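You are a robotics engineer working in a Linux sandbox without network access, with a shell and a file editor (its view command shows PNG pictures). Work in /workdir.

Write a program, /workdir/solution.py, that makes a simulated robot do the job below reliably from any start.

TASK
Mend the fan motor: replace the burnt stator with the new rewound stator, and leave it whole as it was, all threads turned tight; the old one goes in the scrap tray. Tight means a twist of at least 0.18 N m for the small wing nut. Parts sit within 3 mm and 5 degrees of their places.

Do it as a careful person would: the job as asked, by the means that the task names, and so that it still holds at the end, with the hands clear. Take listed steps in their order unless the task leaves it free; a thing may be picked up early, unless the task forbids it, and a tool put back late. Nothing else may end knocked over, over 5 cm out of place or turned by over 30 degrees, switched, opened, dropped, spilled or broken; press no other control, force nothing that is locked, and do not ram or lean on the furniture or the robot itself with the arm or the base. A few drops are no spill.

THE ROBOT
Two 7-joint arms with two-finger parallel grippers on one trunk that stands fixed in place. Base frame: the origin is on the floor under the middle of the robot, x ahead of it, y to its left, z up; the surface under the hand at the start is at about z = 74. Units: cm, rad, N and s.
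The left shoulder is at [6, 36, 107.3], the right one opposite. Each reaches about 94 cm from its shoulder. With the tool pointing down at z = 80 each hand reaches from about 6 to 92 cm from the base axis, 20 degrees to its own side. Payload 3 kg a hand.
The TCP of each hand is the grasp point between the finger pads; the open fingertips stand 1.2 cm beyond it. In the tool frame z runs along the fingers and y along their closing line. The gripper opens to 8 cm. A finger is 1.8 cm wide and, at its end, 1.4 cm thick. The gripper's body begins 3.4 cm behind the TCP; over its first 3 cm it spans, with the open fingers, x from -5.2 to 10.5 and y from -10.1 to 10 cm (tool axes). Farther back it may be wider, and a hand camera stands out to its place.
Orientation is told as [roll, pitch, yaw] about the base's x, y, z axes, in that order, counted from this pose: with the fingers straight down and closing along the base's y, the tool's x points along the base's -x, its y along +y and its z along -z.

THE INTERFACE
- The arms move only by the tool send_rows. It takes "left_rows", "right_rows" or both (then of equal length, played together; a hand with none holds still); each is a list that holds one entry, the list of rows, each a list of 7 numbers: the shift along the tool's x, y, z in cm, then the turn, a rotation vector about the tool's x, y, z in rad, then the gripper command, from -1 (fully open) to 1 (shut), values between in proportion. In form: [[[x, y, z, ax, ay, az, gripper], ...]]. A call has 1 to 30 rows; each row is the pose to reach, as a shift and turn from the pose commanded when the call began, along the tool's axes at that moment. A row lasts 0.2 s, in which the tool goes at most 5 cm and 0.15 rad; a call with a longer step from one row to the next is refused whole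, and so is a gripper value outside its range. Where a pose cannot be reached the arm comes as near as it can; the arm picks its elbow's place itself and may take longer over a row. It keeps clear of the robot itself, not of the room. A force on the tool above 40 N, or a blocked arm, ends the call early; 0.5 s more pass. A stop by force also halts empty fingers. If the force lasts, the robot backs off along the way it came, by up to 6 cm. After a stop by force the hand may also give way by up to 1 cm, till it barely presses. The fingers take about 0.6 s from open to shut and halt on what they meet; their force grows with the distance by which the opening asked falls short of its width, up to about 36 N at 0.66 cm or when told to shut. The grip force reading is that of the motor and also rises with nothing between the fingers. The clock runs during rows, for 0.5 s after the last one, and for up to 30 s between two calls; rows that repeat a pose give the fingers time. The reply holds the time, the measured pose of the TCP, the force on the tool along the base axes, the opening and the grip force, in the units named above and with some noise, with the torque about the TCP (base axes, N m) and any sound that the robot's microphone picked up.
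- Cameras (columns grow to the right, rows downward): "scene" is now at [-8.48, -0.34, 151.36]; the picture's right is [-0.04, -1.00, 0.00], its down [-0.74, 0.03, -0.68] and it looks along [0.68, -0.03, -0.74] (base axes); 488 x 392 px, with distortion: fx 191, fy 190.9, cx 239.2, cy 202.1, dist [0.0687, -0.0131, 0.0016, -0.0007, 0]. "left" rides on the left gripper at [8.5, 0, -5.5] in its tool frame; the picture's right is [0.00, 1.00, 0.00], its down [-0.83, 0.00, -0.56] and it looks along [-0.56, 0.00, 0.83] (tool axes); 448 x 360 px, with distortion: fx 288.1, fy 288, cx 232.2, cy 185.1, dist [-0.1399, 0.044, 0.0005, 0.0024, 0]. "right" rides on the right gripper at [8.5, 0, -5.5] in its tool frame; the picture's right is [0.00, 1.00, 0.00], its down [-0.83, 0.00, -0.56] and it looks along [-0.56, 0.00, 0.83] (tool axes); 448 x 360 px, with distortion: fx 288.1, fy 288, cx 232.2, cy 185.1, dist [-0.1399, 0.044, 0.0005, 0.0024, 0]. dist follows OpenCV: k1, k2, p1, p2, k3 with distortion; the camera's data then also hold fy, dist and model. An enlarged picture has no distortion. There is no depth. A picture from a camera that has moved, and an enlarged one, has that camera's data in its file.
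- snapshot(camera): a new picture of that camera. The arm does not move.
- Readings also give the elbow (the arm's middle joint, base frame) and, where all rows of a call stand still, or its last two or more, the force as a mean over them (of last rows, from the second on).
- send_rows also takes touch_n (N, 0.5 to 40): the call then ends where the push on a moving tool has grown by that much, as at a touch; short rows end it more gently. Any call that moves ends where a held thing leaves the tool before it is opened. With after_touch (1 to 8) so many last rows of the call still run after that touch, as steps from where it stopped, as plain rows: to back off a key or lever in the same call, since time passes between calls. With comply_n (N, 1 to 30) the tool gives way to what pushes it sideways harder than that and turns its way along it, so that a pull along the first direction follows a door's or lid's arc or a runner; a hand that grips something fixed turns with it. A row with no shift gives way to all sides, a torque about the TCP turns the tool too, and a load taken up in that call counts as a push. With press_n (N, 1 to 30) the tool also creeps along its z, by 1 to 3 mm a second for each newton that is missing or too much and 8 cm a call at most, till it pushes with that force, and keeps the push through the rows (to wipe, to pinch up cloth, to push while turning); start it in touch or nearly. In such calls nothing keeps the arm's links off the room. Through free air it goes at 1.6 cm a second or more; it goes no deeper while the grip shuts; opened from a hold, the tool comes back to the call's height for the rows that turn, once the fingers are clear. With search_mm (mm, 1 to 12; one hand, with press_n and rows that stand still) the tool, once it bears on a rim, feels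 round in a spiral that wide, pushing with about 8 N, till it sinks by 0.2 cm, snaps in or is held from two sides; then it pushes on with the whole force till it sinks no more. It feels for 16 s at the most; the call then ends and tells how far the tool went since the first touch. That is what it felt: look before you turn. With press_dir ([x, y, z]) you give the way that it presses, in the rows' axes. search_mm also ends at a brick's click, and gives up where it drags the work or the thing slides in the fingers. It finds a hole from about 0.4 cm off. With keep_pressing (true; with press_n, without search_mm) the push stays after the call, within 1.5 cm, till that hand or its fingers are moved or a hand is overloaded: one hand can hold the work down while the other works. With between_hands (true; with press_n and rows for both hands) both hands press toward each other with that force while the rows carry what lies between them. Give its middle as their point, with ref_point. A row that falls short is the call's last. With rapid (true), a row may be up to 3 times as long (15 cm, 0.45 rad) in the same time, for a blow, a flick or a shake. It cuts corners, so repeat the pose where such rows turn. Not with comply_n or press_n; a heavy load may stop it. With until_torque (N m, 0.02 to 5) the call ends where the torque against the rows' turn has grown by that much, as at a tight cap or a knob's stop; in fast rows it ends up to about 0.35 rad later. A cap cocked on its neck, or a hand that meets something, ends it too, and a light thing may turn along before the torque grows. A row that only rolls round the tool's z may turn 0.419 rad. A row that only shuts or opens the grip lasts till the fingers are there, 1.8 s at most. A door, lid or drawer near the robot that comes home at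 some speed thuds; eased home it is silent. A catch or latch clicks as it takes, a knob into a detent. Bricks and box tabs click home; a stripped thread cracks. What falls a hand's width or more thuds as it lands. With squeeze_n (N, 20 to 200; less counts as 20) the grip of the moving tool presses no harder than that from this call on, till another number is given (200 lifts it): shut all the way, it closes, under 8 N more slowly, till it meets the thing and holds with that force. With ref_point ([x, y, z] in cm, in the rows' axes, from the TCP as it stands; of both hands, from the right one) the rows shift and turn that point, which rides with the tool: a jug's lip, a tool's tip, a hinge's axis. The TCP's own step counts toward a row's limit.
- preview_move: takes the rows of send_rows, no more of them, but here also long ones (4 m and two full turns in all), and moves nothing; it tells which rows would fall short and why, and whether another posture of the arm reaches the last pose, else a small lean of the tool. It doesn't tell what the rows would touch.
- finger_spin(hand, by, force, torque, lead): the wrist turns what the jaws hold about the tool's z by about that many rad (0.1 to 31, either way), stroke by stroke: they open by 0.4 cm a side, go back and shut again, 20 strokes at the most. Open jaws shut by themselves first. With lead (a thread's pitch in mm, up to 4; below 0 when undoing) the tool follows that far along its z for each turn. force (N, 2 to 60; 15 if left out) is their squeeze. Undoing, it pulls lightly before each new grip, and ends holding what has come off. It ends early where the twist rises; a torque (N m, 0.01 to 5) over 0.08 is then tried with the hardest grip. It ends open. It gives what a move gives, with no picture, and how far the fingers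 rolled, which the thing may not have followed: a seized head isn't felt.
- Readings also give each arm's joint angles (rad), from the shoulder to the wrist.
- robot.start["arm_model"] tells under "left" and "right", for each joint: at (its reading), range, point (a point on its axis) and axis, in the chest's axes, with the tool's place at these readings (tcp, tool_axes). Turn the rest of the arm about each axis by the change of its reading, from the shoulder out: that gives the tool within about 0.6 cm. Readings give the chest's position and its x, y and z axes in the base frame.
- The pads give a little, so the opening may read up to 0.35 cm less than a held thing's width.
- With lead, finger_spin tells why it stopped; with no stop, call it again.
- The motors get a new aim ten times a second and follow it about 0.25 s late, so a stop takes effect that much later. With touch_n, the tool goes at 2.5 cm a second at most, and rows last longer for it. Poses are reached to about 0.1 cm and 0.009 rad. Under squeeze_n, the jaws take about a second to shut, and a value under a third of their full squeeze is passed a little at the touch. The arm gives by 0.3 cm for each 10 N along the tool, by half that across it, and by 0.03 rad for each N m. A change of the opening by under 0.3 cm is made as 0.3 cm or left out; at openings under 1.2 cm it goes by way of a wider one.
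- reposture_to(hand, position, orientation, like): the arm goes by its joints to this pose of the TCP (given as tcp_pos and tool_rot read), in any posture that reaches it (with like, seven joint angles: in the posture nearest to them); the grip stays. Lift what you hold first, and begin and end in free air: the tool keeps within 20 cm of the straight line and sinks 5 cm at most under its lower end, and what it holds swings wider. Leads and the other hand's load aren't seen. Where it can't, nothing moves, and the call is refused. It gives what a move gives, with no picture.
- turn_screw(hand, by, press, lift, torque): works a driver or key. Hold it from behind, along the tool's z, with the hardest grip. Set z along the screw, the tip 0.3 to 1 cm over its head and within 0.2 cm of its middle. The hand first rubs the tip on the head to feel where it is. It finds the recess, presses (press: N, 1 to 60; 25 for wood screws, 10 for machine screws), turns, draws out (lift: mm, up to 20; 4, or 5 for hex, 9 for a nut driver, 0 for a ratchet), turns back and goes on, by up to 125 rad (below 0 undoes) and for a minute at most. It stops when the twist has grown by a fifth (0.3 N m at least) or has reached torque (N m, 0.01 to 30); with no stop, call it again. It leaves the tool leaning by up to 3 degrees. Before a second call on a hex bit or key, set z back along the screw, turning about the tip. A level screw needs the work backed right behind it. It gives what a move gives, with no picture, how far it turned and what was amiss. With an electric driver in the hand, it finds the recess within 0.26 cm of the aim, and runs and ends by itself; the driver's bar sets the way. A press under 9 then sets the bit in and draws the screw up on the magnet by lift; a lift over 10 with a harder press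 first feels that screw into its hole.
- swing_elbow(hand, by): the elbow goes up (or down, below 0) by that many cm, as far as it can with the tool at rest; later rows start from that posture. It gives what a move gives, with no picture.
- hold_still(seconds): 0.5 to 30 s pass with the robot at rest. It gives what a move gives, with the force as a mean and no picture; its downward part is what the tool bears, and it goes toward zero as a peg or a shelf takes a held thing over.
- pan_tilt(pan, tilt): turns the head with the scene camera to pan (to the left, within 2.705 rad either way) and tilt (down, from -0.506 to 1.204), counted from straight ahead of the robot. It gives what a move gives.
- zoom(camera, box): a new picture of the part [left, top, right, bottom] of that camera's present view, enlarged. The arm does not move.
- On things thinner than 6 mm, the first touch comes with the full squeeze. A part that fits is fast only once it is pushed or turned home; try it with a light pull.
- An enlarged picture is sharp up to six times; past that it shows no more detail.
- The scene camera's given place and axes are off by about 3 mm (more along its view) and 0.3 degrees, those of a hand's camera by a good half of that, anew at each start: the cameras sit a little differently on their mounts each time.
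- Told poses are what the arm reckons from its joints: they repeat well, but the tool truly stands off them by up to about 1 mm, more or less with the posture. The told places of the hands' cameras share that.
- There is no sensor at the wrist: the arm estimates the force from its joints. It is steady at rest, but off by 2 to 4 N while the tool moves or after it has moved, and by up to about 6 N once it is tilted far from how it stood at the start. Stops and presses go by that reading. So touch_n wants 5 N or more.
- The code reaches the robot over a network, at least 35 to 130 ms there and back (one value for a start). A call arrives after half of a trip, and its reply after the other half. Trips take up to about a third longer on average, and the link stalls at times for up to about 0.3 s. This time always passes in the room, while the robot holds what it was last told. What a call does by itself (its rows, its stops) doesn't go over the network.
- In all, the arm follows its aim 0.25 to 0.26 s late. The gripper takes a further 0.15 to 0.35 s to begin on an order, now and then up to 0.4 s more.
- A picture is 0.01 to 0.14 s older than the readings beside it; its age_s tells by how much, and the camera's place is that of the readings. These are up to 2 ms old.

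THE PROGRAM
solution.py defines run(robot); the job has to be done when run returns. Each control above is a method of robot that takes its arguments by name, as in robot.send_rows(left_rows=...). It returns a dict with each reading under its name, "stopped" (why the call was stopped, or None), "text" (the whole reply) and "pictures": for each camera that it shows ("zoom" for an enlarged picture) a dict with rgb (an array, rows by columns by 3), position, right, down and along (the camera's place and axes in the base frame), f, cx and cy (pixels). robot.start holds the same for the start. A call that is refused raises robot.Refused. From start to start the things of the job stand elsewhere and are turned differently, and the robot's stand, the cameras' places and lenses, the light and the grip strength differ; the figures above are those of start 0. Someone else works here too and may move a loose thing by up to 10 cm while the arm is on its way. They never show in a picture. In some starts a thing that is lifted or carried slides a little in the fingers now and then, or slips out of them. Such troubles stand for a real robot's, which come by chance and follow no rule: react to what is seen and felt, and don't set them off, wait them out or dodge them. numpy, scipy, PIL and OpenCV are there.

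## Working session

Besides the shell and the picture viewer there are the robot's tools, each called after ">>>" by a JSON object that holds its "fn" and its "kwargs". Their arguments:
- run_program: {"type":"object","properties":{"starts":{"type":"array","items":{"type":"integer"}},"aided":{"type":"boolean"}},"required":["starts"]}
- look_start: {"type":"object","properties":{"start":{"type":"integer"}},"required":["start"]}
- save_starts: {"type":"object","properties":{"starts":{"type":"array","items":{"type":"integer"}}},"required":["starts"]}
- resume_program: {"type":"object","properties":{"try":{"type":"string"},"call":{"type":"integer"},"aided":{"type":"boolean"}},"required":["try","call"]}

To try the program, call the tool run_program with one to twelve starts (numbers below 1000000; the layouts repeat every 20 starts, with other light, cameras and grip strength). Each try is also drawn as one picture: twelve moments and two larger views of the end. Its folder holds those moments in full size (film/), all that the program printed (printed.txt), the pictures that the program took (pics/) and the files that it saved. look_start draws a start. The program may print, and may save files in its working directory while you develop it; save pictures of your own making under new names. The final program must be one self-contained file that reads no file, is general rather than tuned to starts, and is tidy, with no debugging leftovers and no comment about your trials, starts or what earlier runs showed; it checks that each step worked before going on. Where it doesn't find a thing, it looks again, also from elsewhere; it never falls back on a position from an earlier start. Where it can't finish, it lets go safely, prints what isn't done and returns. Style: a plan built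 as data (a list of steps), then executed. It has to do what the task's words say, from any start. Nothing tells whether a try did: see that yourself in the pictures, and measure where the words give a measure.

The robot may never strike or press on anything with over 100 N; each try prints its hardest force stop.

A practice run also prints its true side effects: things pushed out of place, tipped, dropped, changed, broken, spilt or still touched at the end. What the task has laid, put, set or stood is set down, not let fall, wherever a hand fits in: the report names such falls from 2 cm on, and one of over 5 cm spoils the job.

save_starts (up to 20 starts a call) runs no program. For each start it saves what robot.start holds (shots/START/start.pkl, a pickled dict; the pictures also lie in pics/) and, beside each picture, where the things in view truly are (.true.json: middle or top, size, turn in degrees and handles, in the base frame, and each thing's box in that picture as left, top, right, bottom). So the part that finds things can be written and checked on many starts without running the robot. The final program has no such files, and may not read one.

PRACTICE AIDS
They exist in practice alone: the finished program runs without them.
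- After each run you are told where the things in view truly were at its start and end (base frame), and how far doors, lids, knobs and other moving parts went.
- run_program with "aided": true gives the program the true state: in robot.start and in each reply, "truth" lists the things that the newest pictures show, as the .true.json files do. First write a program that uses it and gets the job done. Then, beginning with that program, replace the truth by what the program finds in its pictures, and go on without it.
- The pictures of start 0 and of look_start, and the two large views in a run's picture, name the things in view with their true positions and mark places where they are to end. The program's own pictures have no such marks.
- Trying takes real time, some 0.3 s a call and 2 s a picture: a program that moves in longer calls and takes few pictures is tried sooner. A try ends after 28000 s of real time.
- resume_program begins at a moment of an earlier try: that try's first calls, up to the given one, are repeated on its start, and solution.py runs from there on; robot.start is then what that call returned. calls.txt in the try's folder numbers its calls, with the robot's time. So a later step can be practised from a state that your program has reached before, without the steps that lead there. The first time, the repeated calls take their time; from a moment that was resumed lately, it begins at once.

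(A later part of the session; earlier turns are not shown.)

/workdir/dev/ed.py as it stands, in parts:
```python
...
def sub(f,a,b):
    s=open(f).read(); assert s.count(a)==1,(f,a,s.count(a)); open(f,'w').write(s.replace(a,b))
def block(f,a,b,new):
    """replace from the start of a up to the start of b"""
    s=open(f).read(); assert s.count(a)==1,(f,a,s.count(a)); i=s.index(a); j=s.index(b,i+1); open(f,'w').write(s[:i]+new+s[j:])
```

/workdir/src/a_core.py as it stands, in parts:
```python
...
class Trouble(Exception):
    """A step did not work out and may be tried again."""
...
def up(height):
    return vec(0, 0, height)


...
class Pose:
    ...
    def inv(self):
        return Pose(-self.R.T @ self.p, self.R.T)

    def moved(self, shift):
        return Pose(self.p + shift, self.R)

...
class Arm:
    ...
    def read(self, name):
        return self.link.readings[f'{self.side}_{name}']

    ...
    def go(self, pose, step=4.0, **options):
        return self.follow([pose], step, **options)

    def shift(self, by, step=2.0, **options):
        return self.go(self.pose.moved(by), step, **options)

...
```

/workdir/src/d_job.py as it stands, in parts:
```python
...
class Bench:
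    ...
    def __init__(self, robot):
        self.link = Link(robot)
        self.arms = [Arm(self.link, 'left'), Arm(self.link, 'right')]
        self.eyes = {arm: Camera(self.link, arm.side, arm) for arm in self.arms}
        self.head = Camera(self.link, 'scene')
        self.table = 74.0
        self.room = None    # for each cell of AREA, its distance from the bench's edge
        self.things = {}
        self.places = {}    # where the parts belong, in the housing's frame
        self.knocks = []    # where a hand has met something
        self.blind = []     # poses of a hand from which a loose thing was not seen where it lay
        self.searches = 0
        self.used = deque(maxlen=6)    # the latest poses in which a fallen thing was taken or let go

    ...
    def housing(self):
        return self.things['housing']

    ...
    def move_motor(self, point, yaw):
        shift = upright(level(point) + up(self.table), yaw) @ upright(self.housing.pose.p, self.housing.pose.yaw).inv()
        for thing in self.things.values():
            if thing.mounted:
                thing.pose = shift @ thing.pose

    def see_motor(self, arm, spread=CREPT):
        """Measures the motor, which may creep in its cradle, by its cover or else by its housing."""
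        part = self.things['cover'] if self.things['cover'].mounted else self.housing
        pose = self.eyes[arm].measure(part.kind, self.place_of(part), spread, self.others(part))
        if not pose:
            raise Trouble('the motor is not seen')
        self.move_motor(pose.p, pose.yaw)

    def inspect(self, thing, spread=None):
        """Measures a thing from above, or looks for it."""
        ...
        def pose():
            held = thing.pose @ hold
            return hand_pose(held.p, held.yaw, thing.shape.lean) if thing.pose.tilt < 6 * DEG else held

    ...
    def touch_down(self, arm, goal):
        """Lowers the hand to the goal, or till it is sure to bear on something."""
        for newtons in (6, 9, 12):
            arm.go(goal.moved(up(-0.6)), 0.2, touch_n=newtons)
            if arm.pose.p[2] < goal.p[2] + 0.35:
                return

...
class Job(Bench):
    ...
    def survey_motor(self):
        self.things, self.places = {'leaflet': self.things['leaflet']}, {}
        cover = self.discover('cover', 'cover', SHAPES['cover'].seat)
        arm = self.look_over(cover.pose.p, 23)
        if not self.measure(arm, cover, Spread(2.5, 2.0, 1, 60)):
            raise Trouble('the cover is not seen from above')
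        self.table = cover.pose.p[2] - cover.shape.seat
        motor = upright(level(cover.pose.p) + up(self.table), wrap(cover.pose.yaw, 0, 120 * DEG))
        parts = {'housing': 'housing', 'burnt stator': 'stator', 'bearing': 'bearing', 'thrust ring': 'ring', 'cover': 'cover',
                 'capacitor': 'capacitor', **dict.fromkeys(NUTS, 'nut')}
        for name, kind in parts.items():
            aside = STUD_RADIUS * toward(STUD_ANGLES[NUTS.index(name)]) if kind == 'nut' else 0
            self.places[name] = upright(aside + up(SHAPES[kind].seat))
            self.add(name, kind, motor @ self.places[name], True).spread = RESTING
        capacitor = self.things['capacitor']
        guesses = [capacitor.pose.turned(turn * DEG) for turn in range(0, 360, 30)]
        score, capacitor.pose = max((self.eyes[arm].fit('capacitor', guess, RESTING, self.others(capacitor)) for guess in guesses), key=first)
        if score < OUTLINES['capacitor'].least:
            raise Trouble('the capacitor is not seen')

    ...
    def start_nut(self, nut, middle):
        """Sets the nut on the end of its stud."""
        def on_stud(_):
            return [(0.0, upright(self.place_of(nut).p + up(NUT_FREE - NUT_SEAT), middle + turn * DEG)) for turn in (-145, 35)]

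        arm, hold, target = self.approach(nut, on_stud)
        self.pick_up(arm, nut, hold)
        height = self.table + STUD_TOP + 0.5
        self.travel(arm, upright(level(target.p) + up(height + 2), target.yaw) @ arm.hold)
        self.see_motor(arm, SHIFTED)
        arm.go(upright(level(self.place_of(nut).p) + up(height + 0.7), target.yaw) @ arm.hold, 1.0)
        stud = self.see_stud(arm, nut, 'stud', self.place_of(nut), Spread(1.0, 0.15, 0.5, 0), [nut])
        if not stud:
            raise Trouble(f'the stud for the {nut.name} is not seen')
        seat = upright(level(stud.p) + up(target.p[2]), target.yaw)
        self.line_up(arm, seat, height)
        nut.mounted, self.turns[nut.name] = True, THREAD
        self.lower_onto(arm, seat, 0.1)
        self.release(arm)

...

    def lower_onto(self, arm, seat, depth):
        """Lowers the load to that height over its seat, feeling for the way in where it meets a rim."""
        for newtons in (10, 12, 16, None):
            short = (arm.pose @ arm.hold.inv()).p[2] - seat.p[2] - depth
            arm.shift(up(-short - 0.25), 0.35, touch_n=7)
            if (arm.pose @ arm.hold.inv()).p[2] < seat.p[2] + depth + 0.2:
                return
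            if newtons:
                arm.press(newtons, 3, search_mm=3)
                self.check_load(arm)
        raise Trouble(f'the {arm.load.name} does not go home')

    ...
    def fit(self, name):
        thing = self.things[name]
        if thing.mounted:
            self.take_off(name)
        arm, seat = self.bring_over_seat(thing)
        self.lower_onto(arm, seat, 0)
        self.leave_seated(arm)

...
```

```bash
cd /workdir; cat src/a_core.py src/b_shapes.py
```

```text
"""Mend the fan motor: strip it, swap the burnt stator for the rewound one, and build it up again.

Lengths are in cm and angles in rad. Poses are in the robot's base frame unless said otherwise.
"""
from collections import deque
from contextlib import suppress
from dataclasses import dataclass
from itertools import product

import cv2
import numpy as np
from scipy.spatial.transform import Rotation

DEG = np.pi / 180
FINGERS_DOWN = np.diag([-1.0, 1.0, -1.0])


class Trouble(Exception):
    """A step did not work out and may be tried again."""


class Shortfall(Trouble):
    """An arm did not get to where it was sent."""


class Knock(Trouble):
    """A hand met something that was not known to be there."""

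    def __init__(self, text, point):
        super().__init__(text)
        self.point = point


# ---------------------------------------------------------------- geometry

def vec(*values):
    return np.array(values, float)


def up(height):
    return vec(0, 0, height)


def level(point):
    return point * vec(1, 1, 0)


def toward(angle):
    return vec(np.cos(angle), np.sin(angle), 0 * angle)


def wrap(angle, middle=0.0, period=2 * np.pi):
    """The angle, shifted by whole periods to lie nearest to middle."""
    return (angle - middle + period / 2) % period + middle - period / 2


def spin(rotvec):
    return Rotation.from_rotvec(rotvec).as_matrix()


def rotvec(matrix):
    return Rotation.from_matrix(matrix).as_rotvec()


def norm(vector):
    return np.linalg.norm(vector, axis=-1)


def first(option):
    return option[0]


class Pose:
    def __init__(self, p=(0, 0, 0), R=np.eye(3)):
        self.p, self.R = vec(*p), R

    def __matmul__(self, other):
        if isinstance(other, Pose):
            return Pose(self @ other.p, self.R @ other.R)
        return other @ self.R.T + self.p

    def inv(self):
        return Pose(-self.R.T @ self.p, self.R.T)

    def moved(self, shift):
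        return Pose(self.p + shift, self.R)

    def turned(self, angle, pivot=None):
        """Turned about the vertical through the pivot."""
        pivot = self.p if pivot is None else pivot
        return Pose(pivot + spin(up(angle)) @ (self.p - pivot), spin(up(angle)) @ self.R)

    def blend(self, other, share):
        return Pose(self.p + share * (other.p - self.p), spin(share * rotvec(other.R @ self.R.T)) @ self.R)

    def gap(self, other):
        return norm(other.p - self.p), norm(rotvec(other.R @ self.R.T))

    @property
    def yaw(self):
        return np.arctan2(-self.R[0, 1], self.R[1, 1])

    @property
    def tilt(self):
        return np.arccos(np.clip(self.R[2, 2], -1, 1))


def upright(p, yaw=0.0):
    return Pose(p, spin(up(yaw)))


def hand_pose(p, yaw=0.0, lean=0.0):
    """A tool pose with a level closing line. A lean above 0 brings the camera over the fingertips."""
    return Pose(p, spin(up(yaw)) @ FINGERS_DOWN @ spin((0, lean, 0)))


def box_points(low, high, spacing=0.5):
    """Points on the faces of a box."""
    axes = [np.linspace(a, b, int(abs(b - a) / spacing) + 2) for a, b in zip(low, high)]
    points = np.stack(np.meshgrid(*axes), -1).reshape(-1, 3)
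    return points[(np.isclose(points, low) | np.isclose(points, high)).any(1)]


# ---------------------------------------------------------------- the arms

HAND_BODY = np.vstack([
    box_points((-1.9, -10.1, -5.0), (1.9, 10.1, -3.4)),
    box_points((-2.4, -10.3, -7.5), (2.4, 10.3, -5.0)),
    box_points((-3.2, -10.4, -12.0), (3.2, 10.4, -7.5), 1.0),
    box_points((-5.2, -1.8, -8.2), (-2.0, 1.8, -4.5)),
    box_points((7.2, -1.8, -8.2), (10.5, 1.8, -4.8)),
    box_points((2.0, -1.0, -9.5), (7.2, 1.0, -6.5)),
    box_points((-4.4, -4.4, -24.0), (4.4, 4.4, -10.7), 1.0)])
HOME_JOINTS = [0.0, -0.6, -0.1, 2.7, -0.1, 1.0, -0.1]
EYE = vec(8.5, 0, -5.5)
GIVE = 0.045
TIP = 1.2


def hand_points(opening):
    """The hand's surface in the tool frame."""
    finger = np.vstack([box_points((-0.9, 0, -0.6), (0.9, 1.4, TIP), 0.46), box_points((-1.0, 0.3, -3.4), (1.0, 2.4, -1.2))])
    finger += (0, opening / 2, 0)
    return np.vstack([HAND_BODY, finger, finger * (1, -1, 1)])


def tip_depth(pose):
    """How far the lowest corner of a fingertip lies under the TCP."""
    return 0.9 * abs(pose.R[2, 0]) + TIP * abs(pose.R[2, 2])


class Link:
    """The robot, with its newest readings."""

    def __init__(self, robot):
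        self.robot, self.readings = robot, robot.start

    def call(self, name, **arguments):
        try:
            reply = getattr(self.robot, name)(**arguments)
        except self.robot.Refused as refusal:
            raise Trouble(f'{name} was refused: {refusal}')
        if 'left_tcp_pos' in reply:
            self.readings = reply
        return reply


class Arm:
    def __init__(self, link, side):
        self.link, self.side = link, side
        self.sign = 1 if side == 'left' else -1
        self.shoulder = vec(6, 36 * self.sign, 107.3)
        self.home = hand_pose((40, 40 * self.sign, 104))
        self.middle_yaw = -50 * DEG * self.sign
        self.opening = 8.0
        self.load, self.hold, self.load_width = None, None, 0.0

    def read(self, name):
        return self.link.readings[f'{self.side}_{name}']

    @property
    def pose(self):
        return Pose(self.read('tcp_pos'), Rotation.from_euler('xyz', self.read('tool_rot')).as_matrix() @ FINGERS_DOWN)

    @property
    def width(self):
        return self.read('grip_width')

    @property
    def force(self):
        return vec(*self.read('wrist_force'))

    @property
    def twist(self):
        return self.read('ft_torque')[2]

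    @property
    def joints(self):
        return vec(*self.read('joint angles'))

    @property
    def at_home(self):
        return norm(level(self.pose.p - self.home.p)) < 3 and self.pose.p[2] > self.home.p[2] - 3 and self.pose.gap(self.home)[1] < 0.2

    @property
    def contorted(self):
        """Whether the elbow has sunk or the wrist has flipped over."""
        return abs(self.joints[2]) > 1.6 or abs(self.joints[4]) > 2.0

    def yaw_of(self, pose):
        """The pose's yaw, counted the way round that the wrist can go."""
        return wrap(pose.yaw, self.middle_yaw)

    def route(self, start, goal, spacing=1.0, turn=5 * DEG):
        """Poses on the straight line from start to goal. The wrist keeps to its range, and is upright amid a long turn."""
        yaw, swing = self.yaw_of(start), self.yaw_of(goal) - self.yaw_of(start)
        old, new = (rotvec(pose.turned(-pose.yaw).R @ FINGERS_DOWN) for pose in (start, goal))
        haste = max(abs(swing) / (120 * DEG), 1)
        bent = abs(swing) + norm(new - old) + (haste - 1) * (norm(old) + norm(new))
        shares = np.linspace(0, 1, int(max(norm(goal.p - start.p) / spacing, bent / turn)) + 2)
        leans = [spin(old * max(1 - haste * s, 0) + new * max(1 - haste * (1 - s), 0)) for s in shares]
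        return [Pose(start.p + s * (goal.p - start.p), lean @ FINGERS_DOWN).turned(yaw + s * swing) for s, lean in zip(shares, leans)]

    def rows(self, poses):
        here, rows, turn = self.pose.inv(), [], np.zeros(3)
        for step in (here @ pose for pose in poses):
            short = rotvec(step.R)
            long = short * (1 - 2 * np.pi / max(norm(short), 1e-9))
            turn = short if norm(short - turn) <= norm(long - turn) else long
            rows.append([float(x) for x in (*step.p, *turn, 1 - self.opening / 4)])
        return {f'{self.side}_rows': [rows]}

    def reaches(self, goals):
        """Whether the arm can go through these poses, one after the other."""
        poses = [self.pose]
        for goal in goals:
            poses += self.route(poses[-1], goal, 40, 70 * DEG)[1:]
        return 'every row is in reach' in self.link.call('preview_move', **self.rows(poses[1:31]))['text']

    def send(self, poses, **options):
        """One call of send_rows. Tells whether it ended at the touch or twist that was asked for."""
        stop = self.link.call('send_rows', **self.rows(poses), **options)['stopped']
        if self.load and abs(self.width - self.load_width) > 0.45:
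            self.load_width = self.width
            raise Trouble(f'the {self.load.name} slipped in the fingers')
        if stop and not ('as was asked' in stop or 'search_mm' in options):
            raise Knock(f'the {self.side} arm stopped: {stop[:100]}', self.pose.p)
        return bool(stop)

    def follow(self, poses, step=4.0, turn=0.13, slack=1.2, **options):
        """Goes through the poses, in rows no longer than step. Tells whether a touch ended it."""
        rows, last = [], self.pose
        for pose in poses:
            far, bent = last.gap(pose)
            count = int(max(far / step, bent / turn)) + 1
            rows += [last.blend(pose, (k + 1) / count) for k in range(count)]
            last = pose
        while rows:
            count = next((k for k, row in enumerate(rows) if k == 30 or self.pose.gap(row)[1] > 2.5), len(rows))
            batch, rows = rows[:count], rows[count:]
            if self.send(batch, **options):
                return True
            far, bent = self.pose.gap(batch[-1])
            if far > slack or bent > slack * 3.5 * DEG:
                raise Shortfall(f'the {self.side} arm fell short by {far:.1f} cm and {bent / DEG:.0f} degrees')
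        return False

    def go(self, pose, step=4.0, **options):
        return self.follow([pose], step, **options)

    def shift(self, by, step=2.0, **options):
        return self.go(self.pose.moved(by), step, **options)

    def settle(self, pose, within=0.04):
        """Works off what friction in the joints has left of a move."""
        for _ in range(4):
            far, bent = self.pose.gap(pose)
            if far < within and bent < 0.3 * DEG:
                return
            if self.go(pose, 1.0, touch_n=10):
                raise Trouble(f'the {self.side} hand met something')

    def ease(self):
        """Gives way till the hand no longer pushes or pulls."""
        if abs(self.force[2]) > 5:
            self.shift(up(self.force[2] * GIVE), 0.4, slack=2.5)

    def unwind(self):
        """Brings the arm home by its joints, high over the bench, if they have wandered into another posture."""
        if not self.at_home:
            self.shift(up(max(self.home.p[2] - self.pose.p[2], 0)), slack=np.inf)
        if abs(self.joints - HOME_JOINTS).max() > 0.8 and self.pose.p[2] > self.home.p[2] - 10 and not self.load:
            with suppress(Trouble):
                self.link.call('reposture_to', hand=self.side, position=self.home.p.tolist(), orientation=[0, 0, 0], like=HOME_JOINTS)
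        if not self.at_home:
            raise Shortfall(f'the {self.side} arm does not get home')

    def take(self, thing):
        self.load, self.hold, self.load_width = thing, thing.pose.inv() @ self.pose, self.width

    def set_fingers(self, opening):
        self.opening = opening
        self.send([self.pose])

    def press(self, newtons, rows=6, **options):
        """Pushes straight down with that force."""
        down = [float(x) for x in self.pose.R.T @ up(-1)]
        self.send([self.pose] * rows, press_n=newtons, press_dir=down, **options)


# ---------------------------------------------------------------- the things

STUD_ANGLES = (0.0, 120 * DEG, 240 * DEG)
STUD_RADIUS = 8.0
STUD_TOP = 9.8
SHAFT_TOP = 11.7
CAN = 3.05
NUT_SEAT, NUT_FREE, PITCH, THREAD = 8.5, 9.1, 0.1, 6.0
LEAN = 45 * DEG
FALLEN = (90, 117)    # the tilts, in degrees, of a stator on its rim and on its side


class Spread:
    """How far a thing may be from where it is expected: sideways, in height, in tilt and in yaw."""

    def __init__(self, aside, height, tilt, yaw):
        self.aside, self.height, self.tilt, self.yaw = aside, height, tilt * DEG, yaw * DEG


ROUGH, RESTING, FLAT = Spread(2.5, 2.0, 4, 15), Spread(1.0, 0.3, 3, 12), Spread(3.0, 0.1, 0.3, 90)
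HELD, SLID, SWUNG, SLIDING = Spread(0.6, 0.7, 8, 8), Spread(1.0, 2.4, 8, 8), Spread(1.2, 1.2, 35, 25), Spread(0.4, 2.0, 3, 0)
SHIFTED, CREPT, TURNED = Spread(2.0, 0.2, 1, 0), Spread(2.0, 0.2, 1, 15), Spread(2.5, 0.2, 1, 55)
SPUN, SHAFT = Spread(1.1, 0.7, 1, 90), Spread(0.8, 0.4, 0.5, 0)


@dataclass
class Shape:
    """The room a kind of thing takes, how it is held, and where it goes in the motor."""
    columns: list             # upright cylinders: x, y, radius, top
    grip: tuple = None        # the TCP's place on it
    grip_width: float = 0.0
    opening: float = 0.0      # of the fingers as they come down
    grip_yaws: tuple = None   # None where any will do
    lean: float = 0.0         # of the hand
    seat: float = 0.0         # its height in the motor
    entry: float = 0.0        # the height at which it comes free
    rests: tuple = (0,)       # tilts in degrees at which it may lie
    waist: tuple = None       # where it is taken when the usual grip will not do

    @property
    def radius(self):
        return max(np.hypot(x, y) + radius for x, y, radius, _ in self.columns)


def studs(radius, top):
    return [(*(STUD_RADIUS * toward(angle))[:2], radius, top) for angle in STUD_ANGLES]


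SHAPES = {
    'housing': Shape([(0, 0, 9.0, 5.2), (0, 0, 6.9, 6.6), (0, 9.6, 1.6, 1.2), (0, -9.6, 1.6, 1.2), *studs(0.3, STUD_TOP)]),
    'stator': Shape([(0, 0, 5.2, 3.5), (0, 0, 0.75, SHAFT_TOP)], (0, 0, 10.2), 1.5, 4.0, seat=3.0, entry=6.8,
                    rests=(0, 18, 44, *FALLEN), waist=(0, 0, 9.0)),
    'bearing': Shape([(0, 0, 1.75, 1.1)], (0, 0, 1.58), 3.4, 5.2, lean=LEAN, seat=7.2, entry=14.7,
                     rests=(0, 90), waist=(0, 0, 0.55)),
    'ring': Shape([(0, 0, 1.5, 0.7)], (0, 0, 1.58), 2.9, 4.8, lean=LEAN, seat=8.3, entry=14.7,
                  rests=(0, 90), waist=(0, 0, 0.35)),
    'cover': Shape([(0, 0, 7.2, 3.2), (0, 0, 2.3, 5.0), *studs(1.0, 3.3)], (0, 0, 4.95), 4.55, 6.5, lean=LEAN, seat=5.2, entry=11.2,
                   rests=(0, 22, 44)),
    'capacitor': Shape([(0, 0, 1.2, 1.6), (CAN, 0, 1.45, 5.2)], (CAN, 0, 3.4), 2.7, 4.6, (0.0,), seat=10.2, entry=14.7,
                       rests=(0, 90, -90, 180), waist=(CAN, 0, 3.8)),
    'nut': Shape([(0, 0, 1.7, 1.8)], (0, 0, 2.0), 3.3, 4.6, (90 * DEG, -90 * DEG), seat=NUT_SEAT, entry=STUD_TOP,
                 rests=(0, 92, 118, 180), waist=(0, 0, 1.2)),
    'tray': Shape([(0, 0, 8, 0.4), *[(x, y, 2.0, 3.0) for x in np.arange(-6, 7, 2) for y in np.arange(-6.5, 7, 1.85) if max(abs(x), abs(y)) > 5.9]]),
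    'leaflet': Shape([(x + 1.5, y, 1.5, min(2 * x + 1.5, 26.5)) for x in np.arange(0, 18, 1.5) for y in range(-20, 21, 2)]),
    'block': Shape([(0, 0, 7.8, 2.6)]),
    'lump': Shape([(0, 0, 3.5, 2.6)]),
}


class Thing:
    def __init__(self, name, kind, pose, mounted=False):
        self.name, self.kind, self.shape = name, kind, SHAPES[kind]
        self.pose, self.spread, self.mounted = pose, ROUGH, mounted

    def underside(self):
        """Points all over the thing's footprint, in its own frame."""
        turn = np.array([toward(a) for a in np.arange(0, 2 * np.pi, 0.15)])
        return np.vstack([(x, y, 0) + r * turn for x, y, radius, _ in self.shape.columns for r in np.arange(radius, 0, -0.6)])


class Terrain:
    """The heights of everything on the bench, each thing grown sideways by its margin."""
    CELL, LOW, CELLS = 0.2, vec(-10, -100), (650, 1000)

    def __init__(self, margins, table):
        self.height = np.full(self.CELLS, table, np.float32)
        columns = [(thing.pose @ vec(x, y, top) + up(radius * np.sin(thing.pose.tilt) * (thing.pose.tilt > 40 * DEG)), radius + margin)
                   for thing, margin in margins.items() for x, y, radius, top in thing.shape.columns]
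        for top, radius in sorted(columns, key=lambda column: column[0][2]):
            row, column = np.round((top[:2] - self.LOW) / self.CELL).astype(int)
            cv2.circle(self.height, (int(column), int(row)), round(radius / self.CELL), float(max(top[2], table)), -1)

    def under(self, points):
        cells = np.clip(np.round((points[..., :2] - self.LOW) / self.CELL).astype(int), 0, np.array(self.CELLS) - 1)
        return self.height[cells[..., 0], cells[..., 1]]

    def overlap(self, points):
        """How far the points would have to rise to be above it all."""
        return float((self.under(points) - points[..., 2]).max())

    def clearance(self, pose, hand):
        """How far the hand is above it all. The ends of its fingers may touch what a thing lies on."""
        return -self.overlap(pose @ hand + np.maximum(hand[:, 2:] - 0.3, 0) * up(1))
```

```bash
cd /workdir; ls runs | tail -15; grep -n -i "stopped\|force" runs/061_start134/log.txt | head; grep -n -B6 -A3 "above 40\|40 N" runs/061_start134/calls.txt | cut -c1-400 | head -40; ls runs/061_start134
```

```text
060_start113
060_start117
060_start123
061_start124
061_start125
061_start126
061_start127
061_start128
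061_start129
061_start130
061_start131
061_start132
061_start133
061_start134
061_start135
53:      72.6 l [('touch_n', 6)] p=[49.24 11.51 77.39] yaw=-89.6 F=[ 1.2 -0.7 -0.3] w=2.67 stopped in row 7 (left hand): the force on the tool changed by as much as was asked; the c
76:      195.6 r [('touch_n', 6)] p=[ 49.13 -24.67  76.01] yaw=20.0 F=[-0.1 -0.6 -0.9] w=3.3 stopped in row 7 (right hand): the force on the tool changed by as much as was asked; the 
86:      240.4 r [('touch_n', 6)] p=[ 68.65 -21.72  75.98] yaw=-11.7 F=[-0.3  0.2 -0.7] w=3.3 stopped in row 8 (right hand): the force on the tool changed by as much as was asked; the 
97:      293.6 l [('touch_n', 6)] p=[49.16 25.83 75.9 ] yaw=-68.4 F=[ 0.6 -0.8  1.7] w=3.3 stopped in row 7 (left hand): the force on the tool changed by as much as was asked; the c
110:      329.1 l [('touch_n', 6)] p=[54.84 39.73 78.94] yaw=80.0 F=[0.1 0.8 0.6] w=4.5 stopped in row 6 (left hand): the force on the tool changed by as much as was asked; the c
119:      359.9 r [('touch_n', 6)] p=[ 43.7  -16.3   75.58] yaw=-89.8 F=[-0.5 -1.   0.3] w=2.9 stopped in row 7 (right hand): the force on the tool changed by as much as was asked; the 
202:      500.9 r [('touch_n', 6)] p=[ 46.27 -33.09  75.52] yaw=-116.5 F=[ 0.4  0.7 -0.9] w=3.35 stopped in row 6 (right hand): the force on the tool passed its limit at 40 N (the reading
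203:pull off bearing: the right arm stopped: stopped in row 6 (right hand): the force on the tool passed its limit at 40 N (the readings are from
208:      511.5 r [('touch_n', 6)] p=[ 85.59 -30.47  75.52] yaw=-116.5 F=[-1.9  1.  -0.8] w=3.35 stopped in row 7 (right hand): the force on the tool changed by as much as was asked; the 
216:      544.9 r [('touch_n', 6)] p=[ 63.54 -37.03  84.6 ] yaw=30.4 F=[-1.5  0.1 -8.5] w=1.5 stopped in row 5 (right hand): the force on the tool changed by as much as was asked; the 
calls.txt
film
film.png
log.txt
looks.pkl
pics
printed.txt
solution.py
states.pkl
```

```bash
cd /workdir; cat src/x_check.py
```

```text
# ---- development only: logging, comparing with the truth, recording pictures
import pickle, builtins, time, traceback, sys
LIMIT=2000; STOP=None; INJECT={}; KEEP=True
NAMES={'housing':['motor housing'],'capacitor':['clip-on capacitor'],'cover':['top cover'],'ring':['thrust ring'],'bearing':['upper bearing'],'stator':['burnt stator','rewound stator'],'tray':['scrap tray'],'leaflet':['motor leaflet'],'nut':['small wing nut'],'stud':['motor housing'],'shaft':['burnt stator','rewound stator']}
MID={'housing':(0,0,6.0),'stator':(0,0,5.85),'bearing':(0,0,.55),'ring':(0,0,.35),'cover':(0.93,0,2.5),'capacitor':(1.72,0,2.6),'nut':(0,0,.9),'tray':(0,0,1.5),'leaflet':(9.65,0,13.3),'stud':(0,0,0),'shaft':(0,0,5.85)}
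LOOKS=[]; LAST={}; NC=[0]; SEEN={}
_LOG=open('log.txt','w')
np.set_printoptions(precision=2,suppress=True,linewidth=200)
def print(*a):
    builtins.print(*a,file=_LOG,flush=True)
    if sys.exc_info()[0] not in (None,Trouble,Knock,Shortfall): builtins.print(' EXCEPTION',traceback.format_exc(),file=_LOG,flush=True); builtins.print('EXCEPTION')
    if not str(a[0]).startswith((' ','done')): builtins.print(' '.join(map(str,a))[:160])
_call=Link.call
def call(self,name,**k):
    NC[0]+=1; r=_call(self,name,**k); LAST['clock']=r.get('clock',LAST.get('clock'))
    if (LAST['clock'] or 0)>LIMIT: raise SystemError('clock')
    if name=='zoom':
        LAST['zoom']=r
        for t in r.get('truth',[]):
            if 'nut' in t['name']: continue
            o=SEEN.get(t['name']); SEEN[t['name']]=t
    if name=='preview_move' and 'every row' not in r['text']: print('      PREVIEW',r['text'][:150])
    if r.get('sound') or 'thud' in r['text'] or 'crack' in r['text']: print('      SOUND',r.get('clock'),[l for l in r['text'].splitlines() if 'sound' in l.lower()])
    return r
Link.call=call
_look=Camera.look
def look(self,points,others=()):
    v=_look(self,points,others); LAST['view']=v
    pic=dict(LAST['zoom']['pictures']['zoom'])
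    pic['rgb']=cv2.imencode('.png',pic['rgb'])[1] if KEEP else None
    LOOKS.append(dict(cam=self.name,pic=pic,eye=v.pose.p,screens=[(p.p,p.R,s) for p,s in v.screens],truth=LAST['zoom'].get('truth'),clock=LAST['clock'],tag='look'))
    return v
Camera.look=look
_locate=locate
def locate(view,outline,guess,spread):
    r=_locate(view,outline,guess,spread); LAST['fit']=r; return r
_scan=scan
def scan(*a):
    r=_scan(*a); LAST['fit']=r; return r
def versus(kind,pose):
    T=[t for t in LAST['zoom'].get('truth') or [] if t['name'] in NAMES[kind]]
    if not T or kind=='stud': return ''
    c=pose@vec(*MID[kind]); t=min(T,key=lambda t:norm(vec(*t['centre'])-c)); 
    if 'foot_top_z' in t: t=dict(t,centre=[*t['centre'][:2],(t['centre'][2]+np.mean(t['foot_top_z']))/2])
    yaw=(t['yaw']+(0 if kind in('nut','capacitor') else 90))*DEG
    dy=wrap(pose.yaw-yaw,0,OUTLINES[kind].period)/DEG if OUTLINES[kind].period and kind!='stator' else 0
    e=c-t['centre']
    return f" ERR {e} yaw {dy:.1f} truetilt {t['tilt']}"+(' BAD' if norm(e)>0.45 else '')
def logged(f,tag):
    def g(self,kind,*a):
        t0=time.process_time(); res=f(self,kind,*a); score,raw=res[0],LAST['fit'][1]; pose=res[1] if score>OUTLINES[kind].least else None; guess=a[0].p if tag=='measure' else a[0]
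        LOOKS[-1].update(tag=tag,kind=kind,score=score,p=raw.p,R=raw.R,ok=bool(pose),args=[(x.p,x.R) if isinstance(x,Pose) else vars(x) if isinstance(x,Spread) else x for x in a[:-1] if np.size(x)<100])
        q=pose or raw
        print(f"   #{len(LOOKS)-1} {LAST['clock']} {self.name[0]} {tag} {kind} {'ok' if pose else 'NONE'} {score:.2f} p={q.p} yaw {q.yaw/DEG:.0f} tilt {raw.tilt/DEG:.1f} d={q.p-guess} {time.process_time()-t0:.1f}s"+(f" w={self.arm.width}" if self.arm else '')+versus(kind,q))
        return res
    return g
Camera.fit=logged(Camera.fit,'measure'); Camera.spot=logged(Camera.spot,'spot')
_calibrate=Camera.calibrate
def calibrate(self):
    o=self.offset; _calibrate(self); print('   calibrate',self.name,f"{LAST['fit'][0]:.2f}",self.offset-o)
Camera.calibrate=calibrate
_send=Arm.send
def send(self,poses,**o):
    try: return _send(self,poses,**o)
    finally:
        r=self.link.readings
        if r['stopped'] or 'press_n' in o: print(f"      {r['clock']} {self.side[0]} {list(o.items())[:1]} p={self.pose.p} yaw={self.pose.yaw/DEG:.1f} F={self.force} w={self.width}",(r['stopped'] or '')[:90])
Arm.send=send
import os,re,zlib
RNG=np.random.default_rng(zlib.crc32(os.getcwd().encode()+str(time.time()).encode())); FUSE={}; TILT=0; SPAN=7.0
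_take=Arm.take; _pick=Bench.pick_up
def pick_up(self,arm,thing,hold):
    FUSE.clear()
    if RNG.random()<INJECT.get(thing.kind,0) and not LAST.get('dropped'): FUSE[thing.name]=RNG.uniform(0.6,SPAN)
    return _pick(self,arm,thing,hold)
Bench.pick_up=pick_up
def truth_near(job,t):
    r=job.link.call('zoom',camera='scene',box=[0,0,488,392]); T=[x for x in r.get('truth') or [] if x['name'] in NAMES[t.kind]]
    return [(np.round(vec(*x['centre'])-job.housing.pose.p,1).tolist(),x['tilt']) for x in T]
_send2=Arm.send
def send(self,poses,**o):
    t=self.load
    if t and t.name in FUSE and not o:
        k=int(FUSE[t.name]/0.2); FUSE[t.name]-=0.2*len(poses)
        if k<len(poses):
            FUSE.clear(); LAST['dropped']=True
            if TILT:
                axis=toward(RNG.uniform(0,7)); _send2(self,poses); at=self.pose
                self.go(Pose(at.p+up(4),spin(TILT*DEG*axis)@at.R),slack=9); rows=self.rows([self.pose]*4); k=0
            else: rows=self.rows(poses[:k+3]+[poses[:k+3][-1]]*3)
            for r in rows[f'{self.side}_rows'][0][k:]: r[6]=1-min(self.load_width+1.0,8)/4
            self.link.call('send_rows',**rows); print(' INJECTED',t.name,'row',k,'of',len(poses),self.pose.p-LAST['job'].housing.pose.p)
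            if TILT: self.load=None; self.go(at.moved(up(5)),slack=9); self.load=t
            return _send2(self,[self.pose]*5)
    return _send2(self,poses,**o)
Arm.send=send
_note=Bench.note_find
def note_find(self,thing,pose):
    _note(self,thing,pose)
    if thing.name in self.places: print(f"  FOUND {thing.name} rel={pose.p-self.housing.pose.p} r={norm(level(pose.p-self.housing.pose.p)):.1f} tilt {pose.tilt/DEG:.0f} mounted {thing.mounted}")
Bench.note_find=note_find
_shut=Bench.shut_on
def shut_on(self,arm,thing,pose,any_width=False):
    try: return _shut(self,arm,thing,pose,any_width)
    finally:
        if any_width: print(f"  ODD {thing.name} tilt {thing.pose.tilt/DEG:.0f} lean {np.arcsin(pose.R[2,0])/DEG:.0f} askew {np.arccos(np.clip(-pose.R[:,2]@thing.pose.R[:,2],-1,1))/DEG:.0f} line {abs(thing.pose.R.T@pose.R[:,1])} w={arm.width}")
Bench.shut_on=shut_on
_rest=Bench.rest
def rest(self,arm):
    p=arm.pose.p; _rest(self,arm)
    if norm(p-arm.pose.p)>1: print('      HOME',arm.side,vec(*arm.read('joint angles')))
Bench.rest=rest
_wrench=Job.wrench; TW=[]
def twist(self):
    TW.append(f"{self.pose.yaw/DEG:.0f}:{self.read('ft_torque')[2]:.2f}"+(f"w{self.width}" if 0.6<self.width<4 else ''))
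    return self.read('ft_torque')[2]
Arm.twist=property(twist)
def wrench(self,*a):
    try: return _wrench(self,*a)
    finally: print('   WRENCH',a[0],round(self.turns[a[0]],2),' '.join(TW)); TW.clear()
Job.wrench=wrench
_choose=Job.choose
def choose(self,thing,targets,ways):
    t0=time.process_time(); way=_choose(self,thing,targets,ways)
    if not way: print('   choose',thing.name,'NO WAY'); return None
    a,h,t=way
    print(f"   choose {thing.name} {a.side} yaw {(thing.pose@h).yaw/DEG:.0f} -> {t.p-level(self.housing.pose.p)} yaw {(t@h).yaw/DEG:.0f} {time.process_time()-t0:.1f}s")
    return a,h,t
Job.choose=choose
_room=Job.first_with_room
def first_with_room(self,thing,options):
    t0=time.process_time(); a,p,o=_room(self,thing,options); print(f"   upright {thing.name} {a.side} p={p.p} yaw {p.yaw/DEG:.0f} lean {np.arcsin(p.R[2,0])/DEG:.0f} open {o:.1f} {time.process_time()-t0:.1f}s"); return a,p,o
Job.first_with_room=first_with_room
_slide=Job.slide
def slide(self,arm,bearing,*a,**k):
    r=_slide(self,arm,bearing,*a,**k); print(f"  SLIDE Fp={arm.force} zp={arm.pose.p[2]:.2f} hold={arm.hold.p[2]:.2f} w={arm.width}"); return r
Job.slide=slide
def state(job):
    return dict(things={n:(t.kind,t.pose.p,t.pose.R,t.mounted) for n,t in job.things.items()},places={n:(p.p,p.R) for n,p in job.places.items()},turns=dict(job.turns),table=job.table,
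                room=job.room,offsets=[job.eyes[a].offset for a in job.arms],opening=[a.opening for a in job.arms],calls=NC[0])
STATE=None; STEPS=None; CYCLE=()
def run(robot):
    STATES={}; begin=0
    if STATE: robot.start.update(robot.hold_still(seconds=0.5)); robot.start['pictures']={h:robot.snapshot(camera=h)['pictures'][h] for h in('left','right','scene')}
    job=Job(robot); LAST['job']=job
    if STATE:
        begin=STATE['step']; job.places={n:Pose(*v) for n,v in STATE['places'].items()}
        for n,(k,p,R,m) in STATE['things'].items(): job.add(n,k,Pose(p,R),m).spread=RESTING
        job.turns,job.table,job.room=STATE['turns'],STATE['table'],STATE['room']
        for a,o,off in zip(job.arms,STATE['opening'],STATE['offsets']): a.opening=o; job.eyes[a].offset=off
    try:
        for number,step in list(enumerate(STEPS or PLAN))[0 if STEPS else begin:STOP]:
            STATES[number]=dict(state(job),step=number); LAST['dropped']=False
            if step[0] in CYCLE: LAST['dropped']=False
            if not attempt(job,step): [attempt(job,s,1) for s in STAND_DOWN]; print('Not done: '+title(step)); break
            print(f"done: {number} {title(step)} t={job.link.readings['clock']} calls={NC[0]}")
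            if step[0] is Job.survey_bench: print('   table',job.table,{n:(*np.round(t.pose.p[:2]).astype(int).tolist(),round(t.pose.yaw/DEG)) for n,t in job.things.items() if not t.mounted})
        else: STATES[number+1]=dict(state(job),step=number+1)
    except Exception: print('ABORT',traceback.format_exc()[-150:]); print(' ',traceback.format_exc())
    finally: pickle.dump(LOOKS,open('looks.pkl','wb')); pickle.dump(STATES,open('states.pkl','wb'))
```

```bash
cd /workdir; rm -rf /tmp/src_061; cp -r src /tmp/src_061; cat > /tmp/e1.py <<'EOF'
exec(open('/workdir/dev/ed.py').read())
sub(J,"""        self.table = 74.0
        self.room""","""        self.table = 74.0
        self.heights = []   # of the bench, from each measure of the motor
        self.room""")
sub(J,"""        \"\"\"Measures the motor, which may creep in its cradle, by its cover or else by its housing.\"\"\"""",
"""        \"\"\"Measures the motor, which may creep in its cradle, by its cover or else by its housing. That also tells the bench's height.\"\"\"""")
sub(J,"""            raise Trouble('the motor is not seen')
        self.move_motor(pose.p, pose.yaw)""","""            raise Trouble('the motor is not seen')
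        self.heights.append(pose.p[2] - part.shape.seat)
        self.table = float(np.median(self.heights))
        self.move_motor(pose.p, pose.yaw)""")
sub(J,"""        self.table = cover.pose.p[2] - cover.shape.seat
""","""        self.table = cover.pose.p[2] - cover.shape.seat
        self.heights = [self.table]
""")
block(J,"    def lower_onto(self, arm, seat, depth):","            if newtons:",'''    def lower_onto(self, arm, seat, beyond):
        """Lowers the load onto its seat, aiming that far beyond it, and feels for the way in where it meets a rim."""
        for newtons in (10, 12, 16, None):
            short = (arm.pose @ arm.hold.inv()).p[2] - seat.p[2]
            arm.shift(up(-short - beyond), 0.35, touch_n=7)
            if (arm.pose @ arm.hold.inv()).p[2] < seat.p[2] + 0.3:
                return
''')
sub(J,"self.lower_onto(arm, seat, 0.1)","self.lower_onto(arm, seat, 0.15)")
sub(J,"self.lower_onto(arm, seat, 0)","self.lower_onto(arm, seat, 0.25)")
sub(J,"arm.go(goal.moved(up(-0.6)), 0.2, touch_n=newtons)","arm.go(goal.moved(up(-0.6)), 0.12, touch_n=newtons)")
EOF
python /tmp/e1.py; diff /tmp/src_061/d_job.py src/d_job.py; grep -h "measure cover\|measure housing" runs/061_start132/log.txt | cut -c1-170 | head -50
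```

```text
16a17
>         self.heights = []   # of the bench, from each measure of the motor
91c92
<         """Measures the motor, which may creep in its cradle, by its cover or else by its housing."""
---
>         """Measures the motor, which may creep in its cradle, by its cover or else by its housing. That also tells the bench's height."""
95a97,98
>         self.heights.append(pose.p[2] - part.shape.seat)
>         self.table = float(np.median(self.heights))
413c416
<             arm.go(goal.moved(up(-0.6)), 0.2, touch_n=newtons)
---
>             arm.go(goal.moved(up(-0.6)), 0.12, touch_n=newtons)
618a622
>         self.heights = [self.table]
788c792
<         self.lower_onto(arm, seat, 0.1)
---
>         self.lower_onto(arm, seat, 0.15)
964,965c968,969
<     def lower_onto(self, arm, seat, depth):
<         """Lowers the load to that height over its seat, feeling for the way in where it meets a rim."""
---
>     def lower_onto(self, arm, seat, beyond):
>         """Lowers the load onto its seat, aiming that far beyond it, and feels for the way in where it meets a rim."""
967,969c971,973
<             short = (arm.pose @ arm.hold.inv()).p[2] - seat.p[2] - depth
<             arm.shift(up(-short - 0.25), 0.35, touch_n=7)
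<             if (arm.pose @ arm.hold.inv()).p[2] < seat.p[2] + depth + 0.2:
---
>             short = (arm.pose @ arm.hold.inv()).p[2] - seat.p[2]
>             arm.shift(up(-short - beyond), 0.35, touch_n=7)
>             if (arm.pose @ arm.hold.inv()).p[2] < seat.p[2] + 0.3:
1002c1006
<         self.lower_onto(arm, seat, 0)
---
>         self.lower_onto(arm, seat, 0.25)
   #14 20.2 r measure cover ok 0.60 p=[53.56 -0.02 78.96] yaw -0 tilt 0.2 d=[-0.42  0.08 -0.24] 0.2s w=7.99 ERR [ 0.08 -0.02 -0.24] yaw -0.1 truetilt 0
   #43 83.9 l measure cover ok 0.69 p=[53.47 -0.05 79.22] yaw -0 tilt 0.3 d=[-0.09 -0.03  0.26] 0.1s w=4.59 ERR [ 0.01 -0.06  0.02] yaw -0.3 truetilt 0
   #45 112.4 r measure cover ok 0.80 p=[53.55 -0.06 79.2 ] yaw -0 tilt 0.2 d=[ 0.08 -0.02  0.24] 0.1s w=4.59 ERR [-0.02 -0.06 -0.01] yaw -0.3 truetilt 0
   #47 134.4 r measure cover ok 0.66 p=[53.56 -0.01 79.2 ] yaw -0 tilt 0.0 d=[0.01 0.06 0.24] 0.1s w=4.62 ERR [ 0.09 -0.01 -0.  ] yaw -0.2 truetilt 0
   #49 172.0 r measure cover ok 0.76 p=[53.53 -0.   79.18] yaw -1 tilt 0.0 d=[-0.03  0.01  0.23] 0.1s w=4.59 ERR [ 0.06 -0.01 -0.02] yaw -0.5 truetilt 0
   #51 195.5 r measure cover ok 0.66 p=[53.54 -0.02 79.2 ] yaw -1 tilt 0.1 d=[ 0.01 -0.02  0.24] 0.1s w=4.55 ERR [ 0.07 -0.03 -0.  ] yaw -0.6 truetilt 0
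   #56 217.8 r measure cover ok 0.81 p=[53.53 -0.09 79.21] yaw -0 tilt 0.1 d=[-0.01 -0.06  0.26] 0.1s w=4.62 ERR [ 0.06 -0.09  0.01] yaw -0.4 truetilt 0
   #58 241.0 r measure cover ok 0.83 p=[53.53 -0.04 79.21] yaw -0 tilt 0.1 d=[0.   0.05 0.25] 0.1s w=4.65 ERR [ 0.06 -0.04  0.  ] yaw -0.3 truetilt 0
   #63 270.2 l measure cover ok 0.72 p=[53.48 -0.06 79.18] yaw -0 tilt 0.3 d=[-0.05 -0.02  0.22] 0.1s w=4.55 ERR [ 0.02 -0.07 -0.02] yaw -0.2 truetilt 0
   #65 293.9 l measure cover ok 0.68 p=[53.44 -0.07 79.19] yaw -1 tilt 0.3 d=[-0.04 -0.01  0.23] 0.1s w=4.62 ERR [-0.02 -0.08 -0.01] yaw -0.6 truetilt 0
   #70 321.8 r measure cover ok 0.87 p=[53.45 -0.04 79.2 ] yaw 0 tilt 0.2 d=[0.   0.02 0.24] 0.2s w=6.53 ERR [-0.02 -0.03 -0.  ] yaw 0.0 truetilt 0
   #71 333.9 r measure cover ok 0.86 p=[53.4  -0.05 85.79] yaw -0 tilt 0.2 d=[-0.02 -0.01  0.03] 0.3s w=4.59 ERR [-0.06 -0.04 -0.01] yaw -0.0 truetilt 0
   #72 342.4 r measure cover ok 0.90 p=[ 82.82 -32.97  75.33] yaw 0 tilt 0.2 d=[-0.01 -0.   -0.01] 0.3s w=4.59 ERR [-0.06 -0.07  0.01] yaw 0.1 truetilt 0
   #73 348.2 r measure cover ok 0.92 p=[ 82.79 -32.99  74.01] yaw 0 tilt 0.1 d=[-0.01  0.01  0.  ] 0.2s w=6.5 ERR [-0.07  0.01  0.01] yaw 0.0 truetilt 0
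   #78 382.5 r measure housing ok 0.78 p=[53.46 -0.04 74.  ] yaw -0 tilt 0.1 d=[0.01 0.03 0.24] 0.3s w=7.99 ERR [-0.04 -0.04  0.  ] yaw -0.1 truetilt 0
   #117 546.9 l measure housing ok 0.77 p=[53.42  0.04 74.04] yaw -0 tilt 0.4 d=[-0.04  0.08  0.28] 0.2s w=4.62 ERR [-0.08  0.04  0.04] yaw -0.1 truetilt 0
   #128 650.7 l measure housing ok 0.77 p=[53.08 -0.03 74.  ] yaw -1 tilt 0.4 d=[-0.34 -0.07  0.25] 0.3s w=5.48 ERR [-0.02  0.07  0.  ] yaw 0.1 truetilt 0
   #138 750.0 l measure housing ok 0.76 p=[53.06 -0.05 74.01] yaw -2 tilt 0.4 d=[-0.02 -0.02  0.25] 0.2s w=5.48 ERR [-0.04  0.05  0.01] yaw 0.3 truetilt 0
   #149 854.2 l measure housing ok 0.77 p=[53.12 -0.11 74.01] yaw -1 tilt 0.4 d=[ 0.06 -0.06  0.25] 0.3s w=5.48 ERR [ 0.02 -0.01  0.01] yaw 0.2 truetilt 0
   #161 962.6 l measure housing ok 0.77 p=[53.09 -0.16 74.02] yaw -2 tilt 0.4 d=[-0.03 -0.05  0.26] 0.2s w=5.48 ERR [-0.01 -0.06  0.02] yaw 0.3 truetilt 0
   #172 1067.9 l measure housing ok 0.77 p=[53.15 -0.26 74.02] yaw -3 tilt 0.4 d=[ 0.06 -0.1   0.27] 0.2s w=5.48 ERR [-0.05  0.04  0.02] yaw 0.4 truetilt 0
   #183 1167.3 l measure housing ok 0.78 p=[53.21 -0.31 74.02] yaw -3 tilt 0.4 d=[ 0.06 -0.05  0.26] 0.3s w=5.48 ERR [-0.09 -0.01  0.02] yaw 0.2 truetilt 0
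   #195 1275.2 l measure housing ok 0.77 p=[53.11 -0.17 74.  ] yaw -3 tilt 0.4 d=[-0.1   0.14  0.25] 0.3s w=5.48 ERR [-0.09  0.03  0.  ] yaw -0.5 truetilt 0
   #207 1376.0 l measure housing ok 0.74 p=[53.22 -0.25 73.99] yaw -4 tilt 0.4 d=[ 0.1  -0.08  0.23] 0.3s w=5.48 ERR [ 0.02  0.05 -0.01] yaw -0.6 truetilt 0
```

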